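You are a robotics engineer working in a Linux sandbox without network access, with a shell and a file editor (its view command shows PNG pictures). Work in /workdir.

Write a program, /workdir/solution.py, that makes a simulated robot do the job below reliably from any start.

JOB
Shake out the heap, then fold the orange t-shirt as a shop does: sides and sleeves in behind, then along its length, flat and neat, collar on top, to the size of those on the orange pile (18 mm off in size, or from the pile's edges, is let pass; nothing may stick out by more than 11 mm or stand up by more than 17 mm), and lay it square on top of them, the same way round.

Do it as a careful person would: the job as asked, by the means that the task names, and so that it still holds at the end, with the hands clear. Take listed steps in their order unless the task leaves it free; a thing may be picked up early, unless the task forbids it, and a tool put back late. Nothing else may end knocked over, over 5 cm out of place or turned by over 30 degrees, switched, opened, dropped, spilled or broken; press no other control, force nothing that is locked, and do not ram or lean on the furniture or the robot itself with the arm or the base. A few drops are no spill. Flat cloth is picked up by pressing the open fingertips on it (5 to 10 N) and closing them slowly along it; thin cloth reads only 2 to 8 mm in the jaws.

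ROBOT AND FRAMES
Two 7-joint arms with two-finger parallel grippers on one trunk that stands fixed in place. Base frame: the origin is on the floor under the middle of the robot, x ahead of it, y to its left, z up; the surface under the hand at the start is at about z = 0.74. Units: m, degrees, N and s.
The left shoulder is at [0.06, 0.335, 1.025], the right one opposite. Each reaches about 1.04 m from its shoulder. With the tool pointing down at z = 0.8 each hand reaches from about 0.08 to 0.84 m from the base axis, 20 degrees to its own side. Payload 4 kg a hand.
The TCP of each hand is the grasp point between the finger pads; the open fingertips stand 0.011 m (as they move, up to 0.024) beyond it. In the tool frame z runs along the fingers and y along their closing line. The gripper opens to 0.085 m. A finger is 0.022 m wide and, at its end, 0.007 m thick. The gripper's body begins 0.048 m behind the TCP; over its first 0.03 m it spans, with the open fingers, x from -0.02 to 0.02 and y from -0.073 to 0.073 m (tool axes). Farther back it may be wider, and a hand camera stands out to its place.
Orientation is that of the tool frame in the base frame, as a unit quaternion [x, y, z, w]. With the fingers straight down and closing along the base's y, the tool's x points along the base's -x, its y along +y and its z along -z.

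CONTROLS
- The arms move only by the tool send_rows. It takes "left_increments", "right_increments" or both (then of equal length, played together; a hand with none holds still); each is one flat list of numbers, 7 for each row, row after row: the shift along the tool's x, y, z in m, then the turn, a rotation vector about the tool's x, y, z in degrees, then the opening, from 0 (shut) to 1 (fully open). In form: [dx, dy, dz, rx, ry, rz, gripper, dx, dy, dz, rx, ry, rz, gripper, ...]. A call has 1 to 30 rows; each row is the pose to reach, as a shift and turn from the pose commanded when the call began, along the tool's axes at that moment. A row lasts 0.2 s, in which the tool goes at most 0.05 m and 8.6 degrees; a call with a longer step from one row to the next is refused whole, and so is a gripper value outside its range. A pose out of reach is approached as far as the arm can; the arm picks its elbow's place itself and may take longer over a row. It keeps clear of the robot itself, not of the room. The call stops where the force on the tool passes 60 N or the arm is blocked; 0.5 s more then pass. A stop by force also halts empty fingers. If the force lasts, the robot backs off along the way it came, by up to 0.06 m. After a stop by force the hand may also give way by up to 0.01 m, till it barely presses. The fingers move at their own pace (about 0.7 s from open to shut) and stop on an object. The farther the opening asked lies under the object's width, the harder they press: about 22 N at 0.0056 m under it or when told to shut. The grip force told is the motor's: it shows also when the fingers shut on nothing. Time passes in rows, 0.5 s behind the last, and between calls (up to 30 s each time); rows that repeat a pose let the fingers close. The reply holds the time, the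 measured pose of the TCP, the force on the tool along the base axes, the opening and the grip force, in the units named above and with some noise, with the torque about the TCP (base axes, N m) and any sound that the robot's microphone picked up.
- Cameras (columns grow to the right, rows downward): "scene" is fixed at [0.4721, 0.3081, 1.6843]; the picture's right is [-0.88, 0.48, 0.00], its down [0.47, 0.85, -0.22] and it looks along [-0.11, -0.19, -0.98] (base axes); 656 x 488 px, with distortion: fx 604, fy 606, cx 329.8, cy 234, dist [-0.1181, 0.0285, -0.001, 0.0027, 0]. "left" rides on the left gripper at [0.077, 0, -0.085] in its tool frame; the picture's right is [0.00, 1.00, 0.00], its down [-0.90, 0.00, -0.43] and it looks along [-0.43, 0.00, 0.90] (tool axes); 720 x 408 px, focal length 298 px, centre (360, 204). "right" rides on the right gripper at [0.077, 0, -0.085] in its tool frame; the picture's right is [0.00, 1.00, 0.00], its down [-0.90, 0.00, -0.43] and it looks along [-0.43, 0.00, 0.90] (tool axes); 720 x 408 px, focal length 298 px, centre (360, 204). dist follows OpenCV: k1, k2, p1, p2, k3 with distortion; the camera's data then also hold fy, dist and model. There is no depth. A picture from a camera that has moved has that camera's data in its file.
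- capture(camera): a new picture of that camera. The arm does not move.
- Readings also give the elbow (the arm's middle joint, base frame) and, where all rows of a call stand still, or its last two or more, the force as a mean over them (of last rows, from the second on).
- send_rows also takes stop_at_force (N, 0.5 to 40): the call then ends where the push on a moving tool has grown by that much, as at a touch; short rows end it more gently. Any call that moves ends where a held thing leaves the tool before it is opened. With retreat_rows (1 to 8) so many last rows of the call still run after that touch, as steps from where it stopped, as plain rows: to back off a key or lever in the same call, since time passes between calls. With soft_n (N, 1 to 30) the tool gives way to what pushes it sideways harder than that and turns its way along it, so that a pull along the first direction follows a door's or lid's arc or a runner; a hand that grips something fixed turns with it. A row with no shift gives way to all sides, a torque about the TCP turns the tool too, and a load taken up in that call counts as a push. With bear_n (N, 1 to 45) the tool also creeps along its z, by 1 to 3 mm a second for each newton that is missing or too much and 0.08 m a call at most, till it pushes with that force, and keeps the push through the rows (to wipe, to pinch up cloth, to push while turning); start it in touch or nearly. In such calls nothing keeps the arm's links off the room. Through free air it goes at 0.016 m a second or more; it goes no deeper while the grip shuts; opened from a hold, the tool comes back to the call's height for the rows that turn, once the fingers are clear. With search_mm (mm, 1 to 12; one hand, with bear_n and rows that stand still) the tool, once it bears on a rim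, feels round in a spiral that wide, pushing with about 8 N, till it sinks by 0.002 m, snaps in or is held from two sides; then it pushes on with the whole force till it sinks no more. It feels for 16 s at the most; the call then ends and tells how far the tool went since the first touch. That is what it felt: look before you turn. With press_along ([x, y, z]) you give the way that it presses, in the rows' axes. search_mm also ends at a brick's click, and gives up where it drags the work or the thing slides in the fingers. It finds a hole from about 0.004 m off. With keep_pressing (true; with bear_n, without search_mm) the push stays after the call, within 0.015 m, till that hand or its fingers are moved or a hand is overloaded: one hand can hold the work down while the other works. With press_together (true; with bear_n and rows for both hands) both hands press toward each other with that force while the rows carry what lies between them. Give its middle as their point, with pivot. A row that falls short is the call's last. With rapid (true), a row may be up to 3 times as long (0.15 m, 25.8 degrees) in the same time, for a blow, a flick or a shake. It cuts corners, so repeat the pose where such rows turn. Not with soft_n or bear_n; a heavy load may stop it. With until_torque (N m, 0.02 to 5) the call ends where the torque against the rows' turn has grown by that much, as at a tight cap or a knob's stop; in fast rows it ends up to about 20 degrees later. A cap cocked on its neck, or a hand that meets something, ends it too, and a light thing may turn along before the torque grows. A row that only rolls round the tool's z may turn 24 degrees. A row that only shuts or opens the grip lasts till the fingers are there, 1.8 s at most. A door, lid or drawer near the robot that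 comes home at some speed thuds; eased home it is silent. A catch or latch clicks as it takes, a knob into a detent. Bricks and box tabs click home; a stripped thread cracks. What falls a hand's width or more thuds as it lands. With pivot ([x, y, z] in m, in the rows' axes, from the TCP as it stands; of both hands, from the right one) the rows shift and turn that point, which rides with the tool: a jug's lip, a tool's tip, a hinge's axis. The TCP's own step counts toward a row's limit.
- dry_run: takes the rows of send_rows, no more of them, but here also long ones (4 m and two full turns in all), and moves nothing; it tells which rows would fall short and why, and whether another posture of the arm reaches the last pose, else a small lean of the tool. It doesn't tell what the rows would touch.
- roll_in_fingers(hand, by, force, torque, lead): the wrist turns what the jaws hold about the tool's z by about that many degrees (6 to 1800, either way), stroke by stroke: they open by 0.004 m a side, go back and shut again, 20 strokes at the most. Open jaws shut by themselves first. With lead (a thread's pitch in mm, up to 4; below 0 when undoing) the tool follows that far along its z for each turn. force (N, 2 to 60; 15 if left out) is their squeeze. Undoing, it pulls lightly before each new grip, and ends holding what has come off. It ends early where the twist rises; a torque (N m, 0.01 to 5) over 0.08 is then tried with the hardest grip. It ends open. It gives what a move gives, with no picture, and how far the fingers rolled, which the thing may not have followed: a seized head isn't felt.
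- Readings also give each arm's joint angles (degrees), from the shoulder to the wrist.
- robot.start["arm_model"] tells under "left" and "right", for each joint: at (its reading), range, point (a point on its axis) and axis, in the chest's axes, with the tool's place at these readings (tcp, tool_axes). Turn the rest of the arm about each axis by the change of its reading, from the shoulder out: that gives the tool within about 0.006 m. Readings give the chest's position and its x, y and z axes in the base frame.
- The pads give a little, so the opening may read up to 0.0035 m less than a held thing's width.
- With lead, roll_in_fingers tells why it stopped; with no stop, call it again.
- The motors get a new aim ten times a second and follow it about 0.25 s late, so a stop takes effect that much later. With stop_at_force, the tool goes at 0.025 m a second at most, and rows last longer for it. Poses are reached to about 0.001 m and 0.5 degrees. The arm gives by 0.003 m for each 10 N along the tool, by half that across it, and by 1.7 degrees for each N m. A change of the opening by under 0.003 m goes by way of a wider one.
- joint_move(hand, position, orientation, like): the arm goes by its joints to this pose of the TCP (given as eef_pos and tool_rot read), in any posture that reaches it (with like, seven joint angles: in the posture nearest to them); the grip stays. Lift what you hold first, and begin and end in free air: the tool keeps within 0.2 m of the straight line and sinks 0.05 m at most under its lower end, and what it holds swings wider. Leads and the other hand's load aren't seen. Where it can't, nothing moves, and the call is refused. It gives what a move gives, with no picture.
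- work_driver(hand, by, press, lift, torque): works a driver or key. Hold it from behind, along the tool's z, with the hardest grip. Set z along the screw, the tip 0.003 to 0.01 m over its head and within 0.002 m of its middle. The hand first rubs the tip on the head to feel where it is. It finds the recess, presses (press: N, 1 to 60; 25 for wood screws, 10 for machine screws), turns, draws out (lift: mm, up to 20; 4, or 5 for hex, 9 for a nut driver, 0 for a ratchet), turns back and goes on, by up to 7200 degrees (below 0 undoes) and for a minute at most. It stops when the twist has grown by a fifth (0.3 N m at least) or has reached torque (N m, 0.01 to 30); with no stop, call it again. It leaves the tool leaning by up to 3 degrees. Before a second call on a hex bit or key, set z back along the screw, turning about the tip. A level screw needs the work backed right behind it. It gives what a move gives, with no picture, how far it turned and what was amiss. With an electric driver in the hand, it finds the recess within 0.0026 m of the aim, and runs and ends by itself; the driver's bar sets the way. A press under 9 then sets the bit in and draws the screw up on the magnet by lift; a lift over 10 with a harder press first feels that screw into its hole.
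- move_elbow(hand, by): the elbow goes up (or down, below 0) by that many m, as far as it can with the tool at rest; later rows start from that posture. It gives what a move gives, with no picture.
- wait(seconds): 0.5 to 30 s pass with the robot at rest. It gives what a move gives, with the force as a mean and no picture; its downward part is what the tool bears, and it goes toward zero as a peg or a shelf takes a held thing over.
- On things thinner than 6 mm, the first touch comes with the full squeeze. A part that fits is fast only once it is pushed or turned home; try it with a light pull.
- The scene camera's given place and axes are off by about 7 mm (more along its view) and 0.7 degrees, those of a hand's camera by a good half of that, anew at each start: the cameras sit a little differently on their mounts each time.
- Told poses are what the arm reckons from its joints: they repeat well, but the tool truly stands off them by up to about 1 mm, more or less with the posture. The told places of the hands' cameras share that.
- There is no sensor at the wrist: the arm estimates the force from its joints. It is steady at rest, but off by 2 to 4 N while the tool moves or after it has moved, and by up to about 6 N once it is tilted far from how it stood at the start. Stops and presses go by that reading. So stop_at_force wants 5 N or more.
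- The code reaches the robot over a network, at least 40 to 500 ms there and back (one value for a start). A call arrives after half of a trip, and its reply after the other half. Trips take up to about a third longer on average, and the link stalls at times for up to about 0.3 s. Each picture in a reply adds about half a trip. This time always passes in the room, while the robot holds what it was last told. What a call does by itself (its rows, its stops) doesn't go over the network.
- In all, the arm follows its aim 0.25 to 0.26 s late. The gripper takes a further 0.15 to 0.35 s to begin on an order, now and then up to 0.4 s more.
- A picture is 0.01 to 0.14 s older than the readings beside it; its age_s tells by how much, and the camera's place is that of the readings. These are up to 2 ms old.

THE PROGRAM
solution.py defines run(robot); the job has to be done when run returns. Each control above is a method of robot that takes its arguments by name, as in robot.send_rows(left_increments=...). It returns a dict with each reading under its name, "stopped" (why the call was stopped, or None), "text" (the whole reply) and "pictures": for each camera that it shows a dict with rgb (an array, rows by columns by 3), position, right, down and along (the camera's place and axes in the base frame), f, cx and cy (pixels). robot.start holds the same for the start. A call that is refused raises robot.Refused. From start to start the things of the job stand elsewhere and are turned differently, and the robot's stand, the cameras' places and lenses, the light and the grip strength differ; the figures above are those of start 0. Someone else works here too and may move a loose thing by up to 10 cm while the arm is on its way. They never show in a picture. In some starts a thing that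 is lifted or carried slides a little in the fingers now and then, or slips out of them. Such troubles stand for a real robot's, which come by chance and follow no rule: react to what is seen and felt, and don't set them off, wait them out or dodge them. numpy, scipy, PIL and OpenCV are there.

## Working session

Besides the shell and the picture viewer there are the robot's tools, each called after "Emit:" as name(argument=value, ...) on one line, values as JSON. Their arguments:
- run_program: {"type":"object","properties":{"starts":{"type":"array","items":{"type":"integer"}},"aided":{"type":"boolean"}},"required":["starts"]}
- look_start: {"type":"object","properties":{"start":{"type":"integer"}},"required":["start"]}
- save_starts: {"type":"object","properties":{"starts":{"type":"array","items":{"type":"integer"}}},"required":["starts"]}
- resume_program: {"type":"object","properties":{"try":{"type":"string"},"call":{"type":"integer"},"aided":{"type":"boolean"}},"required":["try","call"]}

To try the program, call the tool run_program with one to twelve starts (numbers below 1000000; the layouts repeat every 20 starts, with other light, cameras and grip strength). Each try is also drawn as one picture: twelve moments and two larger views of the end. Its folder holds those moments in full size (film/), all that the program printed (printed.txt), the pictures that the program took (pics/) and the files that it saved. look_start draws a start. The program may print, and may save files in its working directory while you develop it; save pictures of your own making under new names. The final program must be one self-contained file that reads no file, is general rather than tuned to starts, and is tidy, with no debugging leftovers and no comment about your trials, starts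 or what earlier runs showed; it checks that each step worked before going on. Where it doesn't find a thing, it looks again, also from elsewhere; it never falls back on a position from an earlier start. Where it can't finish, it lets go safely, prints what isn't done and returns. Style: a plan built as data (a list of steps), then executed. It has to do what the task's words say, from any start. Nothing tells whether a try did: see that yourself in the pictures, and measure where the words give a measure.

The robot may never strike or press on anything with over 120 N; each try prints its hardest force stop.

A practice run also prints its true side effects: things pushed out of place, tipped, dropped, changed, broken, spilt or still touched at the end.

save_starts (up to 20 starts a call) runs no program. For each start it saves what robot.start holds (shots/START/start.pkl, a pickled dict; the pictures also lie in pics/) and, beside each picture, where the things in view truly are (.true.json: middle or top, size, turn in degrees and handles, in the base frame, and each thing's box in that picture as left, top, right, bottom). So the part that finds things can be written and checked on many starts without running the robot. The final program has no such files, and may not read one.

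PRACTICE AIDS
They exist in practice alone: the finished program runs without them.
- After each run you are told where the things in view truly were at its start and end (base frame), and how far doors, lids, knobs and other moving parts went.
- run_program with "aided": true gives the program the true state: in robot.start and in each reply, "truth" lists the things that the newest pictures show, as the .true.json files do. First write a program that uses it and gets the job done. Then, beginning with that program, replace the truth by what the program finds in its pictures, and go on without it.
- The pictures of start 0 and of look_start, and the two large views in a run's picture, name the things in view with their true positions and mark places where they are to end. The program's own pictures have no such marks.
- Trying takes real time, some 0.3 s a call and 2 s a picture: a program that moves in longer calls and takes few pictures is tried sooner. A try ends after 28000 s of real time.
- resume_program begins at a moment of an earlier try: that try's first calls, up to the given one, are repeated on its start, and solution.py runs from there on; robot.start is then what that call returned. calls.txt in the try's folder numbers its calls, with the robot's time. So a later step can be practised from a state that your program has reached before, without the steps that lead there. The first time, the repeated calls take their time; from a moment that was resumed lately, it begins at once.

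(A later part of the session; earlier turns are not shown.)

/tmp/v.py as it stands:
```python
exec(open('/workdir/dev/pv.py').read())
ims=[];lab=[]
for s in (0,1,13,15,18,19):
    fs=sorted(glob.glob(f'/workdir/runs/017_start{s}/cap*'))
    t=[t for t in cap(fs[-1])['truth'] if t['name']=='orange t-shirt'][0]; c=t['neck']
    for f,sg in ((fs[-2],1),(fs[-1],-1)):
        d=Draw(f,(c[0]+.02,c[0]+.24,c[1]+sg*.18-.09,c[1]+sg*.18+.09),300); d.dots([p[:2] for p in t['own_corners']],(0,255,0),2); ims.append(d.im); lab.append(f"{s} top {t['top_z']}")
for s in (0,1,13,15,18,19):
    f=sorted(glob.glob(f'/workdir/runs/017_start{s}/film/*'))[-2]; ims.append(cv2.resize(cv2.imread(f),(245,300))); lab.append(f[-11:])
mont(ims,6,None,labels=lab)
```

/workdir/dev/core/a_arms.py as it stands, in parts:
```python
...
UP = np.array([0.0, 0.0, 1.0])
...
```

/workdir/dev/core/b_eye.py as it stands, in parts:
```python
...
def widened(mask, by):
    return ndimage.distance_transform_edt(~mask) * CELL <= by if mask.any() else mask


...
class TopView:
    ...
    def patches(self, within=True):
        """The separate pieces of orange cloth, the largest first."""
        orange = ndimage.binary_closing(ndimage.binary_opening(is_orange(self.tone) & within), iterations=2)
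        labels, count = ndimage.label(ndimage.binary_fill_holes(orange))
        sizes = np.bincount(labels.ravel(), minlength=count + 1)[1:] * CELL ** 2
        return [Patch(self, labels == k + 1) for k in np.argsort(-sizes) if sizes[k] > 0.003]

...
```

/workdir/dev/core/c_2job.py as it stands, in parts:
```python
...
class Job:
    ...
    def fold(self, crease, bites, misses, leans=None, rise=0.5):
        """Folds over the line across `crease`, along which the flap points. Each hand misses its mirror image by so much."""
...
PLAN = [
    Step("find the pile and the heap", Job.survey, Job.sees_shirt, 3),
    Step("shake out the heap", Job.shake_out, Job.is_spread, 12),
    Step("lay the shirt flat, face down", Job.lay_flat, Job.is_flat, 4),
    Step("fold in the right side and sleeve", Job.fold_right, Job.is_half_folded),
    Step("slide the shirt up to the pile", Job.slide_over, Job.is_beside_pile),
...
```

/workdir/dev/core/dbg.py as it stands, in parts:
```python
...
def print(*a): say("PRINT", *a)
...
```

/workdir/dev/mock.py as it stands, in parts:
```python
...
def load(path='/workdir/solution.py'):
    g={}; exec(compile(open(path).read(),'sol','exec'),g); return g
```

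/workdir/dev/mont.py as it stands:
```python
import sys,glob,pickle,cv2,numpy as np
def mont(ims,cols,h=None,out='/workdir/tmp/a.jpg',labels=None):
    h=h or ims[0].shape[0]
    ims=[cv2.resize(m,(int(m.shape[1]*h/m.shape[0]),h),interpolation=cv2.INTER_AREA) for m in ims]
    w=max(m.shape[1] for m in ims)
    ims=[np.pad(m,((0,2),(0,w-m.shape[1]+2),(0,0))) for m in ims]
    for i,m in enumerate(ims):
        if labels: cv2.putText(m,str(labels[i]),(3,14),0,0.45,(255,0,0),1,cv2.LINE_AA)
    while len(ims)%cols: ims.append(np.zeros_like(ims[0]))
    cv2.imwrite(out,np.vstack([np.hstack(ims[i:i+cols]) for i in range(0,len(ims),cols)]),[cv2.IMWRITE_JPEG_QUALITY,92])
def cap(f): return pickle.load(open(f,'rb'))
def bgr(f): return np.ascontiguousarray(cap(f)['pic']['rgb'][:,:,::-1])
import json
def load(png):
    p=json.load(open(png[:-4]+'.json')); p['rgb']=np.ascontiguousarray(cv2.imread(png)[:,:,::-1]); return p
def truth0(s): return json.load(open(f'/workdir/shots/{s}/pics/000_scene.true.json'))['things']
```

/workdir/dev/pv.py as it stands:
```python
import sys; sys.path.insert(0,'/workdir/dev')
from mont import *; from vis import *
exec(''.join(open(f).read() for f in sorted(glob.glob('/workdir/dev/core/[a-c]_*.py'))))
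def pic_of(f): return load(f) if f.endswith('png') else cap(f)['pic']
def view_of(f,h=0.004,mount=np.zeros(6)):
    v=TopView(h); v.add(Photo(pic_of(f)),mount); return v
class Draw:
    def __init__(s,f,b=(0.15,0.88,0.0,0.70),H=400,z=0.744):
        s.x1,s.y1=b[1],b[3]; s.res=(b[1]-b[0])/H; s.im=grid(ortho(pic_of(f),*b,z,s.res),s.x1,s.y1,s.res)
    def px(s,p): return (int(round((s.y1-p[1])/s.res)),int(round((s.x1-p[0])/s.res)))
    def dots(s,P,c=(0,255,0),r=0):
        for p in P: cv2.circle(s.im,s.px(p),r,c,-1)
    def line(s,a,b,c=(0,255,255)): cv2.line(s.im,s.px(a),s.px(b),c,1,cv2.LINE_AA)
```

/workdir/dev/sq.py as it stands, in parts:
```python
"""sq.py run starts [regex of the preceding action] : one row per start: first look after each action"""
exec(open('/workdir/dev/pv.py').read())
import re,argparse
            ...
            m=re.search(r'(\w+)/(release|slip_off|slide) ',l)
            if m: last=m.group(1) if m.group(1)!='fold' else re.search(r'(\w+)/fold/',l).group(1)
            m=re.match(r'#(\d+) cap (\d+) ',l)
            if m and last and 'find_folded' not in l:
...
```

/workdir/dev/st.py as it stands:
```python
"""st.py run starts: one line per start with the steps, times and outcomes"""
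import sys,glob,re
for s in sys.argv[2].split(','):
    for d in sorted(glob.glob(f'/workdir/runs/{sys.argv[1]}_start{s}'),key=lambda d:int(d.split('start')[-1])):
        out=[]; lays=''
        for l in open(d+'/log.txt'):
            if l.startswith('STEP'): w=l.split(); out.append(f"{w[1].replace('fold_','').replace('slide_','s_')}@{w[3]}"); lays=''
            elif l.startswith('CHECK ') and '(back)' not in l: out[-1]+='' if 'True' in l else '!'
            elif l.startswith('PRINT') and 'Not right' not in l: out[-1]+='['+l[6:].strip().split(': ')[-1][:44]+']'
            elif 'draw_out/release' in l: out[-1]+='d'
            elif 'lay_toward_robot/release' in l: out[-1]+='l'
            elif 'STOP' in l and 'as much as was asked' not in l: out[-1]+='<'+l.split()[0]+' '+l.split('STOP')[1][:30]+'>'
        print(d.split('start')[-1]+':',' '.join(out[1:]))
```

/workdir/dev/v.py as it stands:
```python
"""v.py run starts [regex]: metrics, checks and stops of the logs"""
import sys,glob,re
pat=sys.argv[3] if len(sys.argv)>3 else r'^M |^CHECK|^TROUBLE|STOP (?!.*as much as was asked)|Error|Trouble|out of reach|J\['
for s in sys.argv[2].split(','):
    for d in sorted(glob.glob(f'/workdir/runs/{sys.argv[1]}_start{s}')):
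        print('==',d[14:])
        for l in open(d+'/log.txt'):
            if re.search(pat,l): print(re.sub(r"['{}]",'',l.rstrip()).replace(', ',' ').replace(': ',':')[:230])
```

View /workdir/tmp/a.jpg

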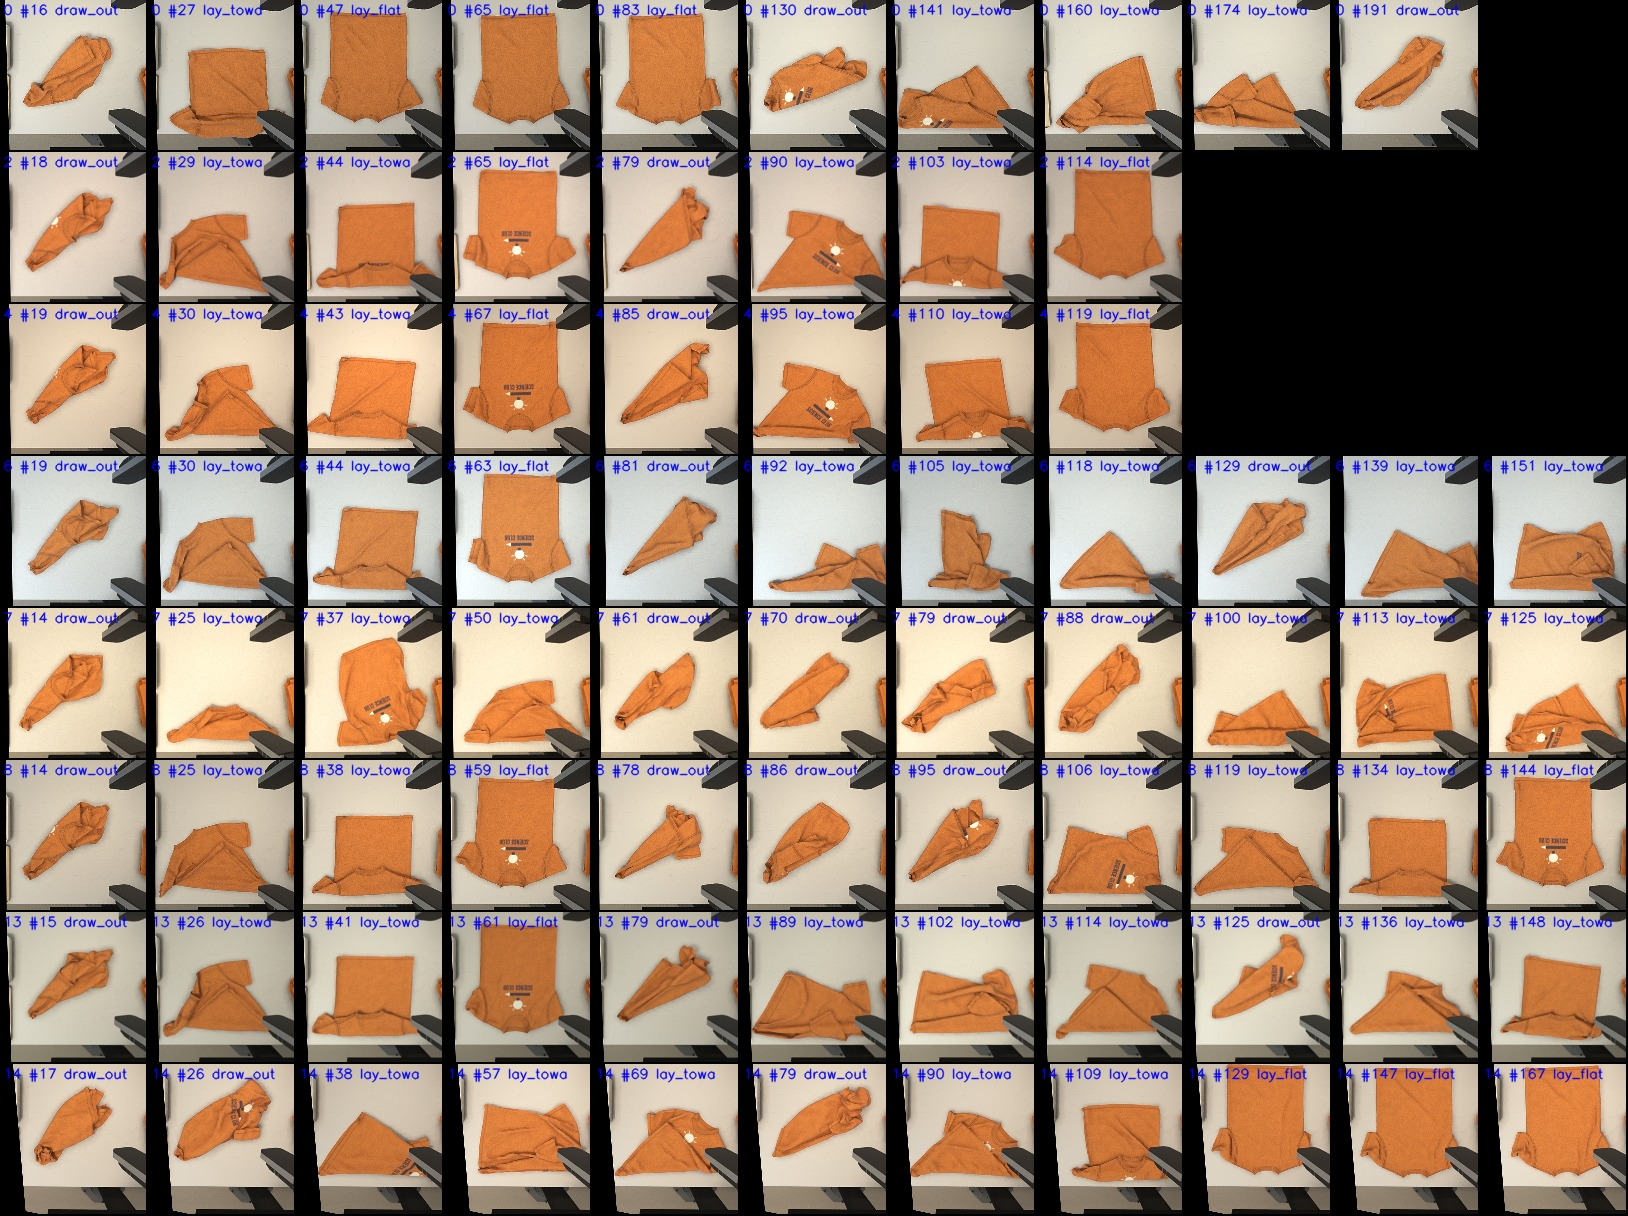

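```bash
cd /workdir/dev; python3 v.py 050 0,1,2,4,5,9 '^M (fold|slide|lay_on|stands)'; python3 sq.py 050 0,1,2,4,5,9 'lay_flat|fold|slide_o' -c 6 -H 250 -l 6 -b 0.26,0.86,0.02,0.64
```

```text
== 050_start0
M fold_right o:[794 345] b:3.1 L:488 let:0 1:[102 106 104 101 98 106] -1:[169 172 179 223 177 246] hem:[1 -1 -2]
M slide_over o:[782 209] b:-1.5 L:483 let:0 1:[102 105 104 104 103 106] -1:[180 179 182 230 179 253] hem:[2 0 -4]
M fold_left_sleeve o:[776 212] b:-0.7 L:478 let:0 1:[100 106 103 102 98 106] -1:[154 146 91 96 99 181] hem:[13 0 -9]
M fold_left_hem o:[773 262] b:12.9 L:480 let:0 1:[123 111 92 73 50 123] -1:[121 111 105 131 151 152] hem:[-4 0 12]
== 050_start1
M fold_right o:[778 326] b:2.7 L:480 let:0 1:[103 108 106 106 97 108] -1:[168 169 174 229 179 239] hem:[-2 0 -4]
M slide_over o:[781 198] b:0.0 L:477 let:0 1:[104 108 104 104 97 108] -1:[182 174 180 273 177 282] hem:[-1 1 -3]
M fold_left_sleeve o:[780 198] b:0.0 L:476 let:0 1:[104 108 104 104 97 108] -1:[160 138 102 102 100 188] hem:[8 0 -4]
M fold_left_hem o:[779 217] b:6.1 L:478 let:0 1:[121 115 98 88 73 122] -1:[141 106 110 119 122 141] hem:[8 -4 4]
M fold_length size:[229 236] box:[241 260] out:15 off:[33 233] turn:-1.6 let:[-50 18] pile:[232 211]
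M stands_up 32
M slide_behind size:[227 232] box:[234 269] out:27 off:[3 34] turn:5.2 let:[-53 2] pile:[233 210]
M lay_on_pile size:[244 228] box:[253 242] out:8 off:[13 -1] turn:0.1 let:[-58 1] pile:[232 210]
M stands_up 29
== 050_start2
M fold_right o:[776 326] b:0.0 L:484 let:0 1:[106 108 106 104 102 108] -1:[176 176 180 257 172 270] hem:[0 0 -6]
M slide_over o:[782 194] b:-1.4 L:484 let:0 1:[102 107 106 106 104 107] -1:[186 183 184 266 177 279] hem:[2 0 -6]
M fold_left_sleeve o:[778 195] b:-0.9 L:479 let:0 1:[102 105 105 105 102 107] -1:[158 141 95 98 98 188] hem:[11 0 -9]
M fold_left_hem o:[791 257] b:11.2 L:464 let:0 1:[105 106 95 79 54 107] -1:[116 102 114 132 129 143] hem:[-28 4 -6]
== 050_start4
M fold_right o:[772 334] b:2.7 L:485 let:0 1:[107 110 109 106 104 111] -1:[167 168 174 248 154 260] hem:[-4 0 2]
M slide_over o:[780 189] b:0.0 L:484 let:0 1:[111 109 109 109 105 111] -1:[175 173 179 269 165 275] hem:[-2 0 2]
M fold_left_sleeve o:[780 189] b:0.0 L:484 let:0 1:[109 109 109 108 105 111] -1:[129 119 109 105 103 133] hem:[-12 0 2]
M fold_left_hem o:[799 174] b:-2.4 L:470 let:0 1:[100 100 103 96 80 105] -1:[105 100 106 118 122 127] hem:[-44 0 1]
M fold_length size:[229 216] box:[277 231] out:42 off:[-31 298] turn:3.3 let:[-67 8] pile:[232 216]
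M stands_up 18
M slide_behind size:[226 210] box:[274 222] out:40 off:[2 2] turn:-0.1 let:[-64 9] pile:[232 216]
M lay_on_pile size:[233 220] box:[254 228] out:18 off:[7 -4] turn:-2.5 let:[-65 6] pile:[232 217]
M stands_up 14
== 050_start5
M fold_right o:[774 343] b:3.1 L:487 let:0 1:[108 107 106 103 102 109] -1:[171 174 179 220 178 246] hem:[1 1 -3]
M slide_over o:[757 324] b:10.7 L:486 let:0 1:[109 105 110 113 112 116] -1:[189 190 192 249 186 267] hem:[-2 0 -1]
M fold_left_sleeve o:[756 324] b:10.7 L:487 let:0 1:[109 104 110 112 109 116] -1:[185 138 107 103 100 195] hem:[1 0 -3]
M fold_left_hem o:[755 332] b:12.6 L:487 let:0 1:[115 109 109 109 105 116] -1:[129 113 108 106 106 131] hem:[-5 0 1]
M fold_length size:[241 228] box:[245 247] out:13 off:[-74 360] turn:12.0 let:[-48 28] pile:[234 212]
M stands_up 30
M slide_behind size:[239 233] box:[243 250] out:11 off:[-18 15] turn:9.4 let:[-45 27] pile:[234 212]
== 050_start9
M fold_right o:[767 318] b:1.0 L:482 let:63 1:[101 106 105 102 102 106] -1:[169 168 171 204 164 227] hem:[-1 1 4]
M slide_over o:[781 178] b:-0.6 L:481 let:73 1:[104 105 107 105 104 107] -1:[174 171 172 256 168 270] hem:[0 1 2]
M fold_left_sleeve o:[780 179] b:0.0 L:480 let:0 1:[103 105 105 103 101 107] -1:[133 121 107 105 99 135] hem:[2 0 2]
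M fold_left_hem o:[790 172] b:-2.2 L:482 let:0 1:[107 109 109 105 103 113] -1:[107 110 107 101 96 111] hem:[-1 0 3]
M fold_length size:[231 222] box:[241 228] out:8 off:[24 234] turn:-7.9 let:[-9223372036854775808 -9223372036854775808] pile:[230 208]
M stands_up 18
M slide_behind size:[233 214] box:[244 219] out:9 off:[2 7] turn:-0.5 let:[-9223372036854775808 -9223372036854775808] pile:[230 209]
M lay_on_pile exc:"Trouble(the cloth is not in sight)"
```

View /workdir/tmp/a.jpg

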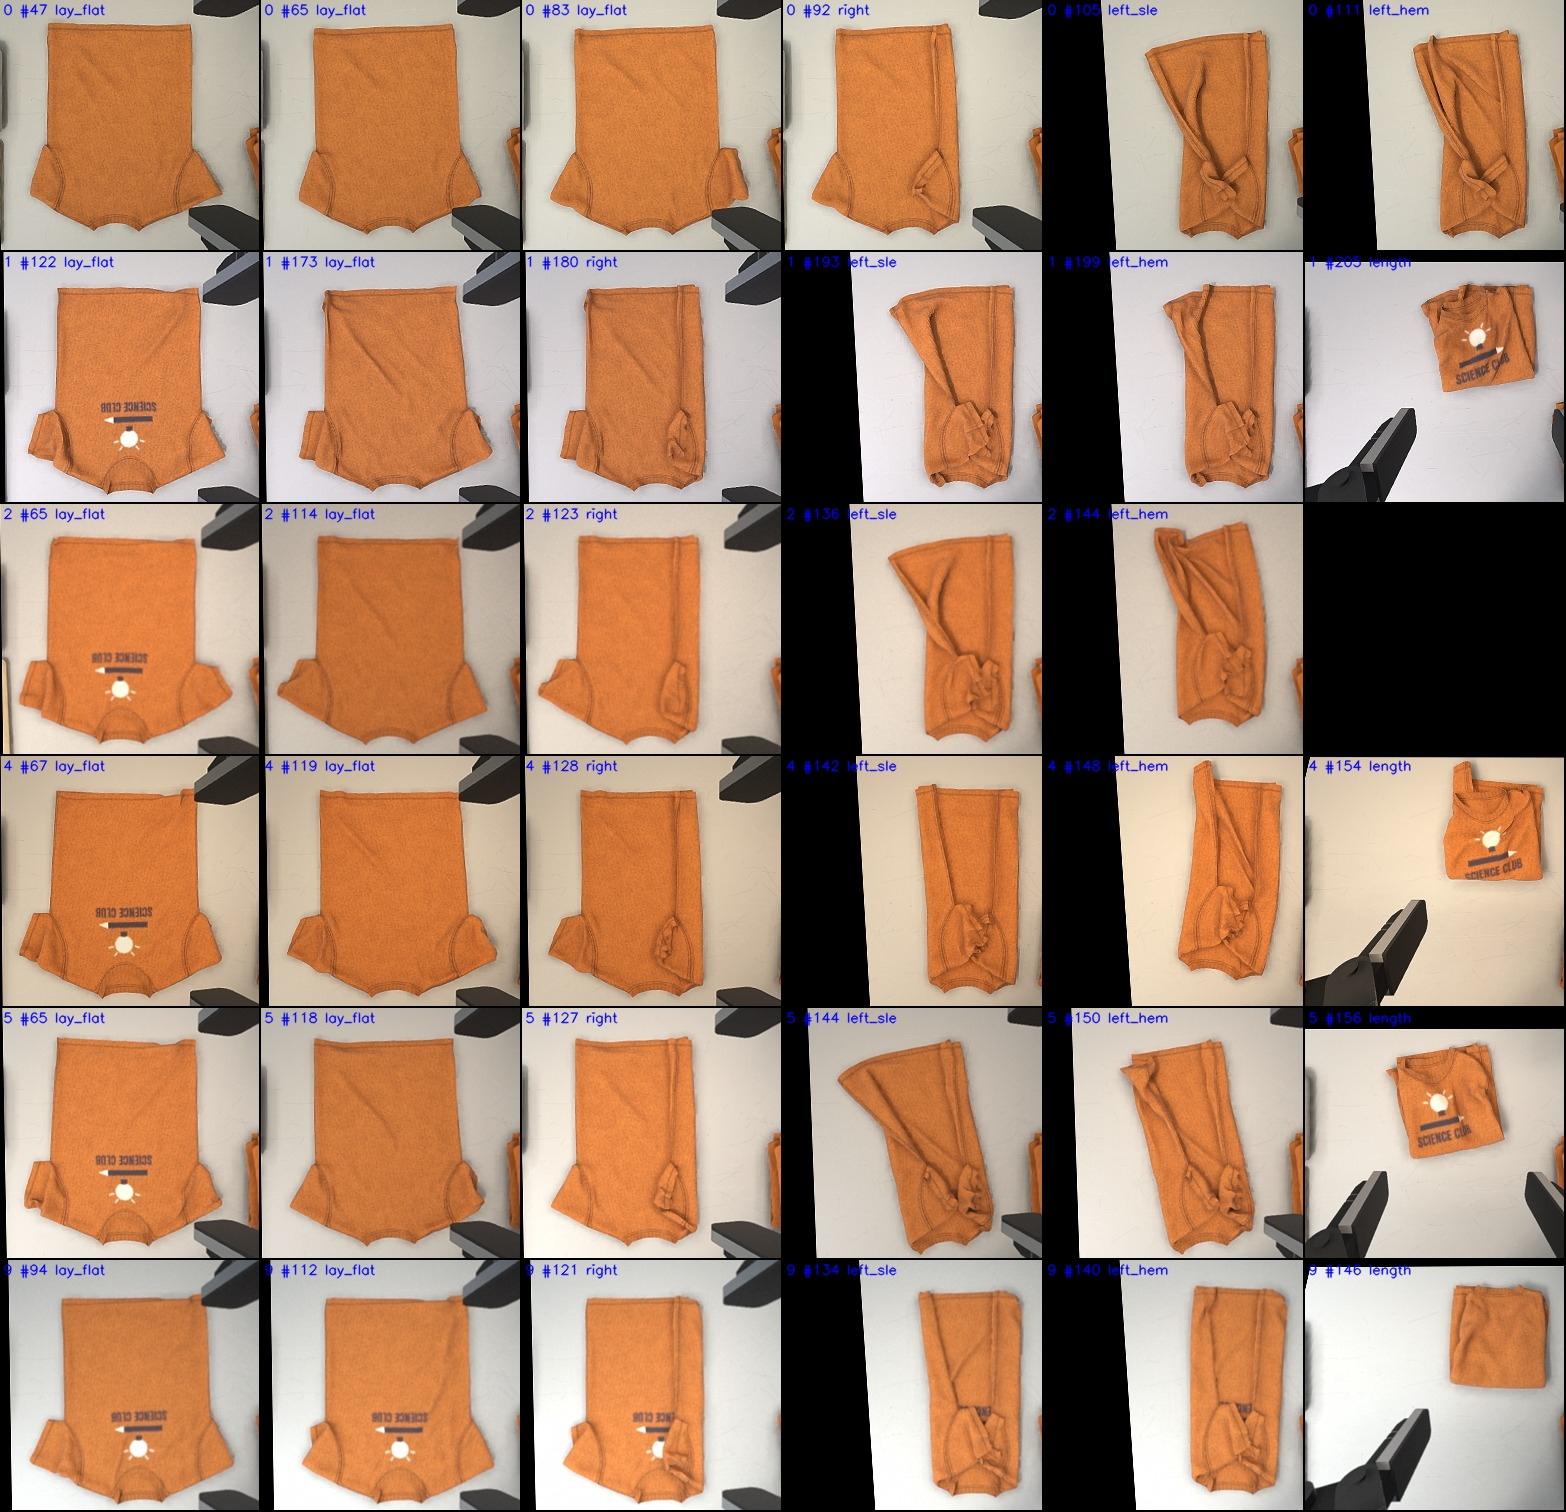

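```bash
cd /workdir/dev
sed -i 's/m=re.search(r.(\\w+)\/(release|slip_off|slide) .,l)/m=re.search(r"(\\w+)\/(release|slip_off) |(\\w+)\/slide\/slide ",l)/; s/if m: last=m.group(1) if/if m: last=(m.group(1) or m.group(3)) if/' sq.py; grep -h "slide" ../runs/050_start5/log.txt | head -8 | cut -c1-200;  grep -h "slide" ../runs/050_start[0124]/log.txt | grep "slide_over/slide/slide" | cut -c1-150; python3 sq.py 050 0,1,2,4,5,9 'slide_o' -c 6 -f -H 250 -b 0.26,0.86,0.02,0.6
```

```text
STEP slide_over call 127 t 317
#128 r1562 t322 slide/slide/come_down L[0.718, 0.259, 0.78] w25.6 F2 R[0.39, 0.24, 0.781] w25.3 F2 
#129 r1578 t325 slide_over/slide/slide L[0.721, 0.26, 0.771] w25.6 F2 R[0.389, 0.245, 0.772] w25.3 F2 
#130 r1602 t328 slide_over/slide/slide L[0.722, 0.117, 0.77] w25.6 F2 R[0.391, 0.119, 0.772] w25.3 F1 
#131 r1607 t329 slide_over/slide/slide L[0.722, 0.118, 0.85] w25.6 F1 R[0.391, 0.119, 0.852] w25.3 F1 
#133 r1613 t336 slide_over/look/find_shirt L[0.541, 0.251, 1.201] w85.1 F2 R[0.472, -0.26, 1.01] w38.4 F1 
#134 cap 29 left slide_over/look/find_shirt open 0.79 top 0.774
#135 r1616 t338 slide_over/look/find_shirt L[0.555, 0.083, 1.21] w85.1 F1 R[0.47, -0.26, 1.012] w38.4 F1 
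#94 r959 t243 slide_over/slide/slide L[0.741, 0.263, 0.77] w25.9 F4 R[0.406, 0.25, 0.769] w25.6 F5 
#95 r983 t245 slide_over/slide/slide L[0.726, 0.13, 0.77] w26.5 F5 R[0.39, 0.134, 0.769] w25.6 F5 
#96 r994 t247 slide_over/slide/slide L[0.726, 0.13, 0.848] w25.9 F1 R[0.39, 0.132, 0.846] w25.2 F1 
#182 r2441 t460 slide_over/slide/slide L[0.727, 0.244, 0.769] w26.0 F6 R[0.39, 0.23, 0.77] w25.2 F5 
#183 r2457 t463 slide_over/slide/slide L[0.725, 0.118, 0.768] w26.0 F9 R[0.388, 0.118, 0.77] w25.2 F4 
#184 r2464 t464 slide_over/slide/slide L[0.723, 0.117, 0.842] w26.0 F3 R[0.388, 0.117, 0.847] w25.2 F2 
#125 r1733 t349 slide_over/slide/slide L[0.72, 0.247, 0.77] w25.2 F7 R[0.385, 0.248, 0.77] w26.5 F5 
#126 r1755 t352 slide_over/slide/slide L[0.723, 0.118, 0.77] w25.2 F3 R[0.389, 0.119, 0.77] w26.5 F4 
#127 r1764 t353 slide_over/slide/slide L[0.722, 0.118, 0.847] w25.2 F2 R[0.389, 0.117, 0.847] w26.5 F2 
#130 r1628 t357 slide_over/slide/slide L[0.718, 0.25, 0.77] w25.5 F6 R[0.386, 0.239, 0.77] w25.5 F4 
#131 r1648 t360 slide_over/slide/slide L[0.722, 0.105, 0.77] w25.5 F3 R[0.39, 0.106, 0.77] w25.5 F2 
#132 r1659 t361 slide_over/slide/slide L[0.722, 0.105, 0.846] w25.5 F2 R[0.39, 0.107, 0.85] w25.2 F2 
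```

View /workdir/tmp/a.jpg

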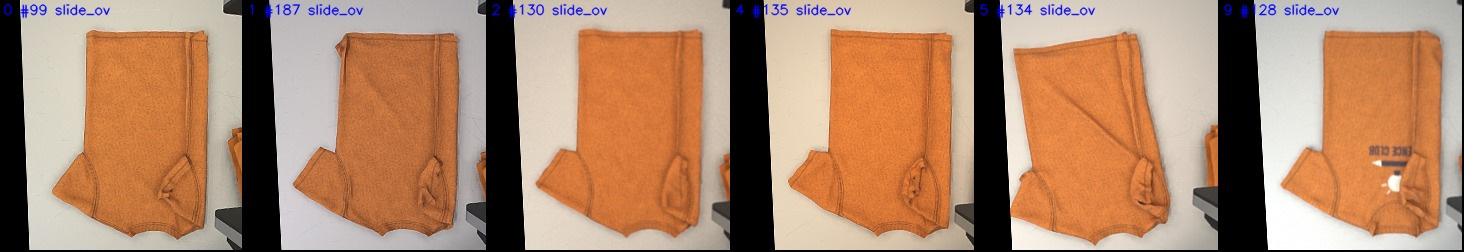

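```bash
cd /workdir/dev; python3 pk.py 050 1,4,5,9 -H 240 -c 6
```

```text
050_start1 cap_042 h 10/50/90/99 [16. 26. 46. 57.]
050_start1 cap_051 h 10/50/90/99 [11. 23. 38. 52.]
050_start4 cap_036 h 10/50/90/99 [15. 29. 39. 46.]
050_start4 cap_052 h 10/50/90/99 [13. 26. 34. 39.]
050_start5 cap_035 h 10/50/90/99 [18. 34. 44. 54.]
050_start9 cap_035 h 10/50/90/99 [11. 25. 36. 43.]
```

View /workdir/tmp/a.jpg

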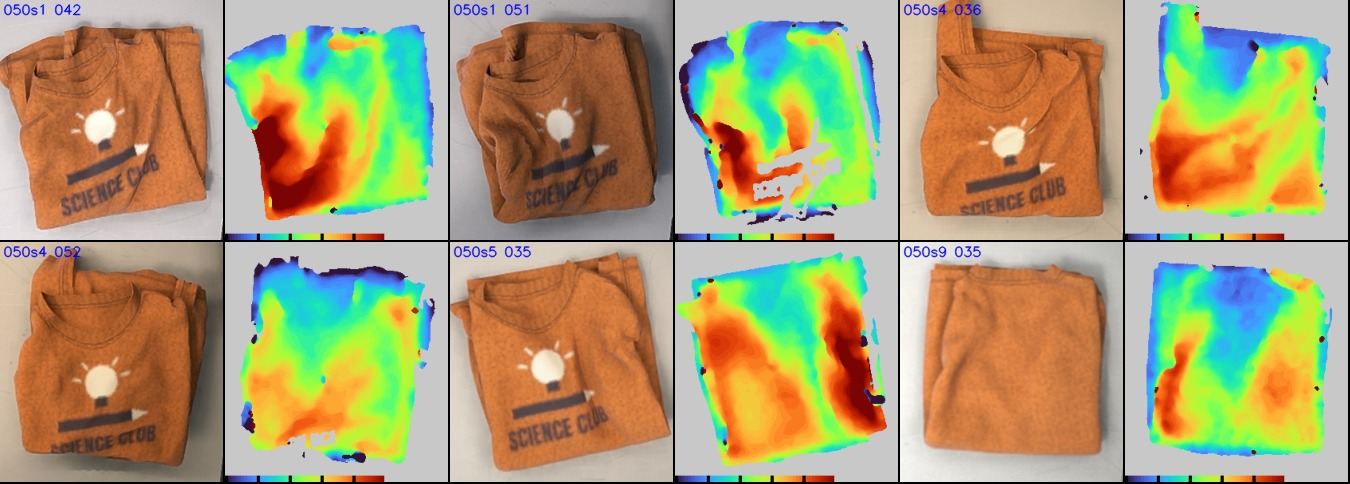

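```bash
cd /workdir/dev; python3 - <<'E'
import pickle,glob,json
seen={}
for f in glob.glob('/workdir/runs/050_start*/cap*.pkl'):
    for t in pickle.load(open(f,'rb'))['truth'] or []:
        if not any(k in t['name'] for k in ('shirt','sock','wiping','tray')): seen.setdefault((t['name'],f.split('/')[-2][4:]),t)
for k in sorted(seen)[:8]: print(k,{a:b for a,b in seen[k].items() if a!='name'})
E
grep -n -B3 -A2 "STOP stopped" ../runs/050_start3/log.txt | grep -v "as much as" | cut -c1-260 | sed -n 1,200p | grep -B3 -A2 "row 13"; grep -B4 -A2 "STOP stopped in row 17" ../runs/050_start5/log.txt | cut -c1-260; grep -B8 "PRINT fold_length" ../runs/050_start2/log.txt | cut -c1-220; grep -A8 "PRINT fold_length" ../runs/050_start2/log.txt | cut -c1-320
```

```text
('grey work board', 'start6') {'centre': [0.855, 0.255, 1.439], 'size': [0.66, 0.28, 0.039], 'yaw': -90.0, 'tilt': 0, 'foot_top_z': [1.42, 1.459]}
35-#30 cap 7 left spread/look/find_shirt open 0.52 top 0.786
36-#31 r332 t74 spread/nip/come_down L[0.29, 0.603, 0.774] w38.1 F2 R[0.589, 0.251, 0.776] w38.1 F1 
37-#32 r358 t77 shake_out/spread/nip L[0.298, 0.586, 0.768] w2.4 F6 R[0.577, 0.269, 0.768] w2.8 F7 
38:#33 r385 t80 shake_out/spread/lay_toward_robot L[0.528, 0.572, 1.212] w2.4 F1 R[0.56, 0.165, 1.205] w2.8 F1 STOP stopped in row 13 (left hand): the force on the tool passed its limit at 60 N (the readings are from after the
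39-#34 r393 t81 shake_out/spread/lay_toward_robot L[0.563, 0.572, 1.26] w2.4 F2 R[0.561, 0.15, 1.255] w2.8 F1 
41-#36 r429 t85 shake_out/spread/lay_toward_robot L[0.562, 0.61, 1.26] w2.4 F2 R[0.562, 0.111, 1.259] w2.8 F1 
CHECK is_behind_pile False 
STEP lay_on_pile call 170 t 423
#171 r2021 t426 lay_on_pile/find_pile/find_folded L[0.376, 0.005, 1.08] w85.1 F1 R[0.47, -0.26, 1.012] w38.7 F1 
#172 cap 40 left lay_on_pile/find_pile/find_folded open 0.3 top 0.784
#173 r2034 t431 lay_on_pile/nip/come_down L[0.575, 0.024, 0.781] w38.4 F3 R[0.594, -0.129, 0.775] w38.7 F1 E[0.39, -0.36, 1.29] STOP stopped in row 17 (left hand): the force on the tool passed its limit at 60 N (the readings are from after the
PRINT lay_on_pile: a move fell short (stopped in row 17 (left hand): the force on the tool passed its limit at 60 N (the readings are from after the stop); the commanded pose is now the measured one).
PRINT Not right yet: lay it on the pile.
#142 r1970 t406 fold_left_hem/look/find_shirt L[0.557, 0.204, 1.181] w82.4 F1 R[0.47, -0.26, 1.012] w38.0 F2 
#143 r1972 t408 fold_left_hem/look/find_shirt L[0.542, 0.201, 1.202] w85.1 F2 R[0.47, -0.26, 1.012] w38.0 F1 
#144 cap 31 left fold_left_hem/look/find_shirt open 0.53 top 0.772
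M fold_left_hem {'o': [791, 257], 'b': 11.2, 'L': 464, 'let': 0, 1: [105, 106, 95, 79, 54, 107], -1: [116, 102, 114, 132, 129, 143], 'hem': [-28, 4, -6]}
CHECK is_strip False 
STEP fold_length call 144 t 408
#145 r1981 t413 fold/nip/come_down L[0.358, 0.254, 0.776] w38.9 F2 R[0.379, 0.125, 0.776] w38.0 F1 
#146 r2013 t416 fold_length/fold/nip L[0.378, 0.254, 0.768] w0.0 F3 R[0.401, 0.135, 0.768] w5.2 F10 
PRINT fold_length: the left hand has no cloth in it.
PRINT fold_length: the left hand has no cloth in it.
PRINT Not right yet: fold the shirt along its length.
#147 r2049 t420 succeeds/take_stock/let_go L[0.381, 0.258, 0.887] w38.9 F26 R[0.407, 0.126, 0.88] w38.3 F26 
#148 r2051 t422 take_stock/let_go/ease L[0.381, 0.257, 0.886] w38.9 F26 E[0.16, 0.25, 1.42] 
#149 r2057 t426 succeeds/take_stock/let_go L[0.458, 0.494, 1.076] w38.9 F0 R[0.466, -0.235, 1.037] w38.3 F2 
PRINT take_stock: a move fell short (out of reach).
CHECKEXC Trouble('the shirt is not in sight')
CHECK is_neat False (back)
CHECKEXC Trouble('the shirt is not in sight')
```

```bash
cd /workdir/dev; cat > t9.py <<'E'
exec(open('/workdir/dev/pv.py').read())
import re
def stats(f,h,sel):
    v=view_of(f,h); P=sel(v.patches()); inner=~widened(~P.mask,0.008)&v.seen; t=v.tone[inner]; ref=np.median(t,0)
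    hue=(t[:,0]+t[:,1])/(ref[0]+ref[1]); lum=t[:,2]-ref[2]
    return [int((hue<k).sum()) for k in (.4,.6)]+[int(((hue<.6)&(lum<-.3)).sum()),int(((hue<.6)&(lum>0)).sum())]
for s in (0,1,2,3,4,5,6,8,9,13,14):
    d=f'/workdir/runs/050_start{s}'; out=[]; last=None
    for l in open(d+'/log.txt'):
        m=re.match(r'#(\d+) cap (\d+) ',l)
        if m: last=int(m.group(2))
        if l.startswith('M lay_flat'): out.append(stats(glob.glob(d+f'/cap_{last:03d}*')[0],.004,lambda p:p[0]))
    f=sorted(glob.glob(d+'/cap*find_folded*'))[0]
    print(s,out,'pile',stats(f,.036,lambda p:min(p,key=lambda q:q.points[:,1].mean())))
E
python3 t9.py
```

```text
0 [[0, 0, 0, 0], [0, 0, 0, 0], [0, 0, 0, 0]] pile [940, 1278, 768, 485]
1 [[729, 1306, 755, 504], [0, 0, 0, 0]] pile [868, 1160, 664, 473]
2 [[673, 1238, 638, 547], [0, 0, 0, 0]] pile [829, 1151, 621, 499]
3 [[739, 1307, 735, 503]] pile [891, 1212, 726, 457]
4 [[727, 1310, 734, 521], [0, 0, 0, 0]] pile [838, 1123, 626, 476]
5 [[748, 1348, 764, 521], [0, 0, 0, 0]] pile [914, 1253, 746, 487]
6 [[730, 1299, 727, 515]] pile [826, 1138, 640, 469]
8 [[699, 1276, 733, 485], [705, 1256, 713, 487]] pile [907, 1246, 745, 478]
9 [[699, 1289, 684, 530], [718, 1321, 710, 544], [687, 1286, 698, 522]] pile [850, 1180, 647, 497]
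13 [[697, 1255, 673, 537]] pile [864, 1227, 700, 501]
14 [[0, 0, 0, 0], [0, 0, 0, 0], [0, 0, 0, 0]] pile [915, 1251, 727, 501]
```

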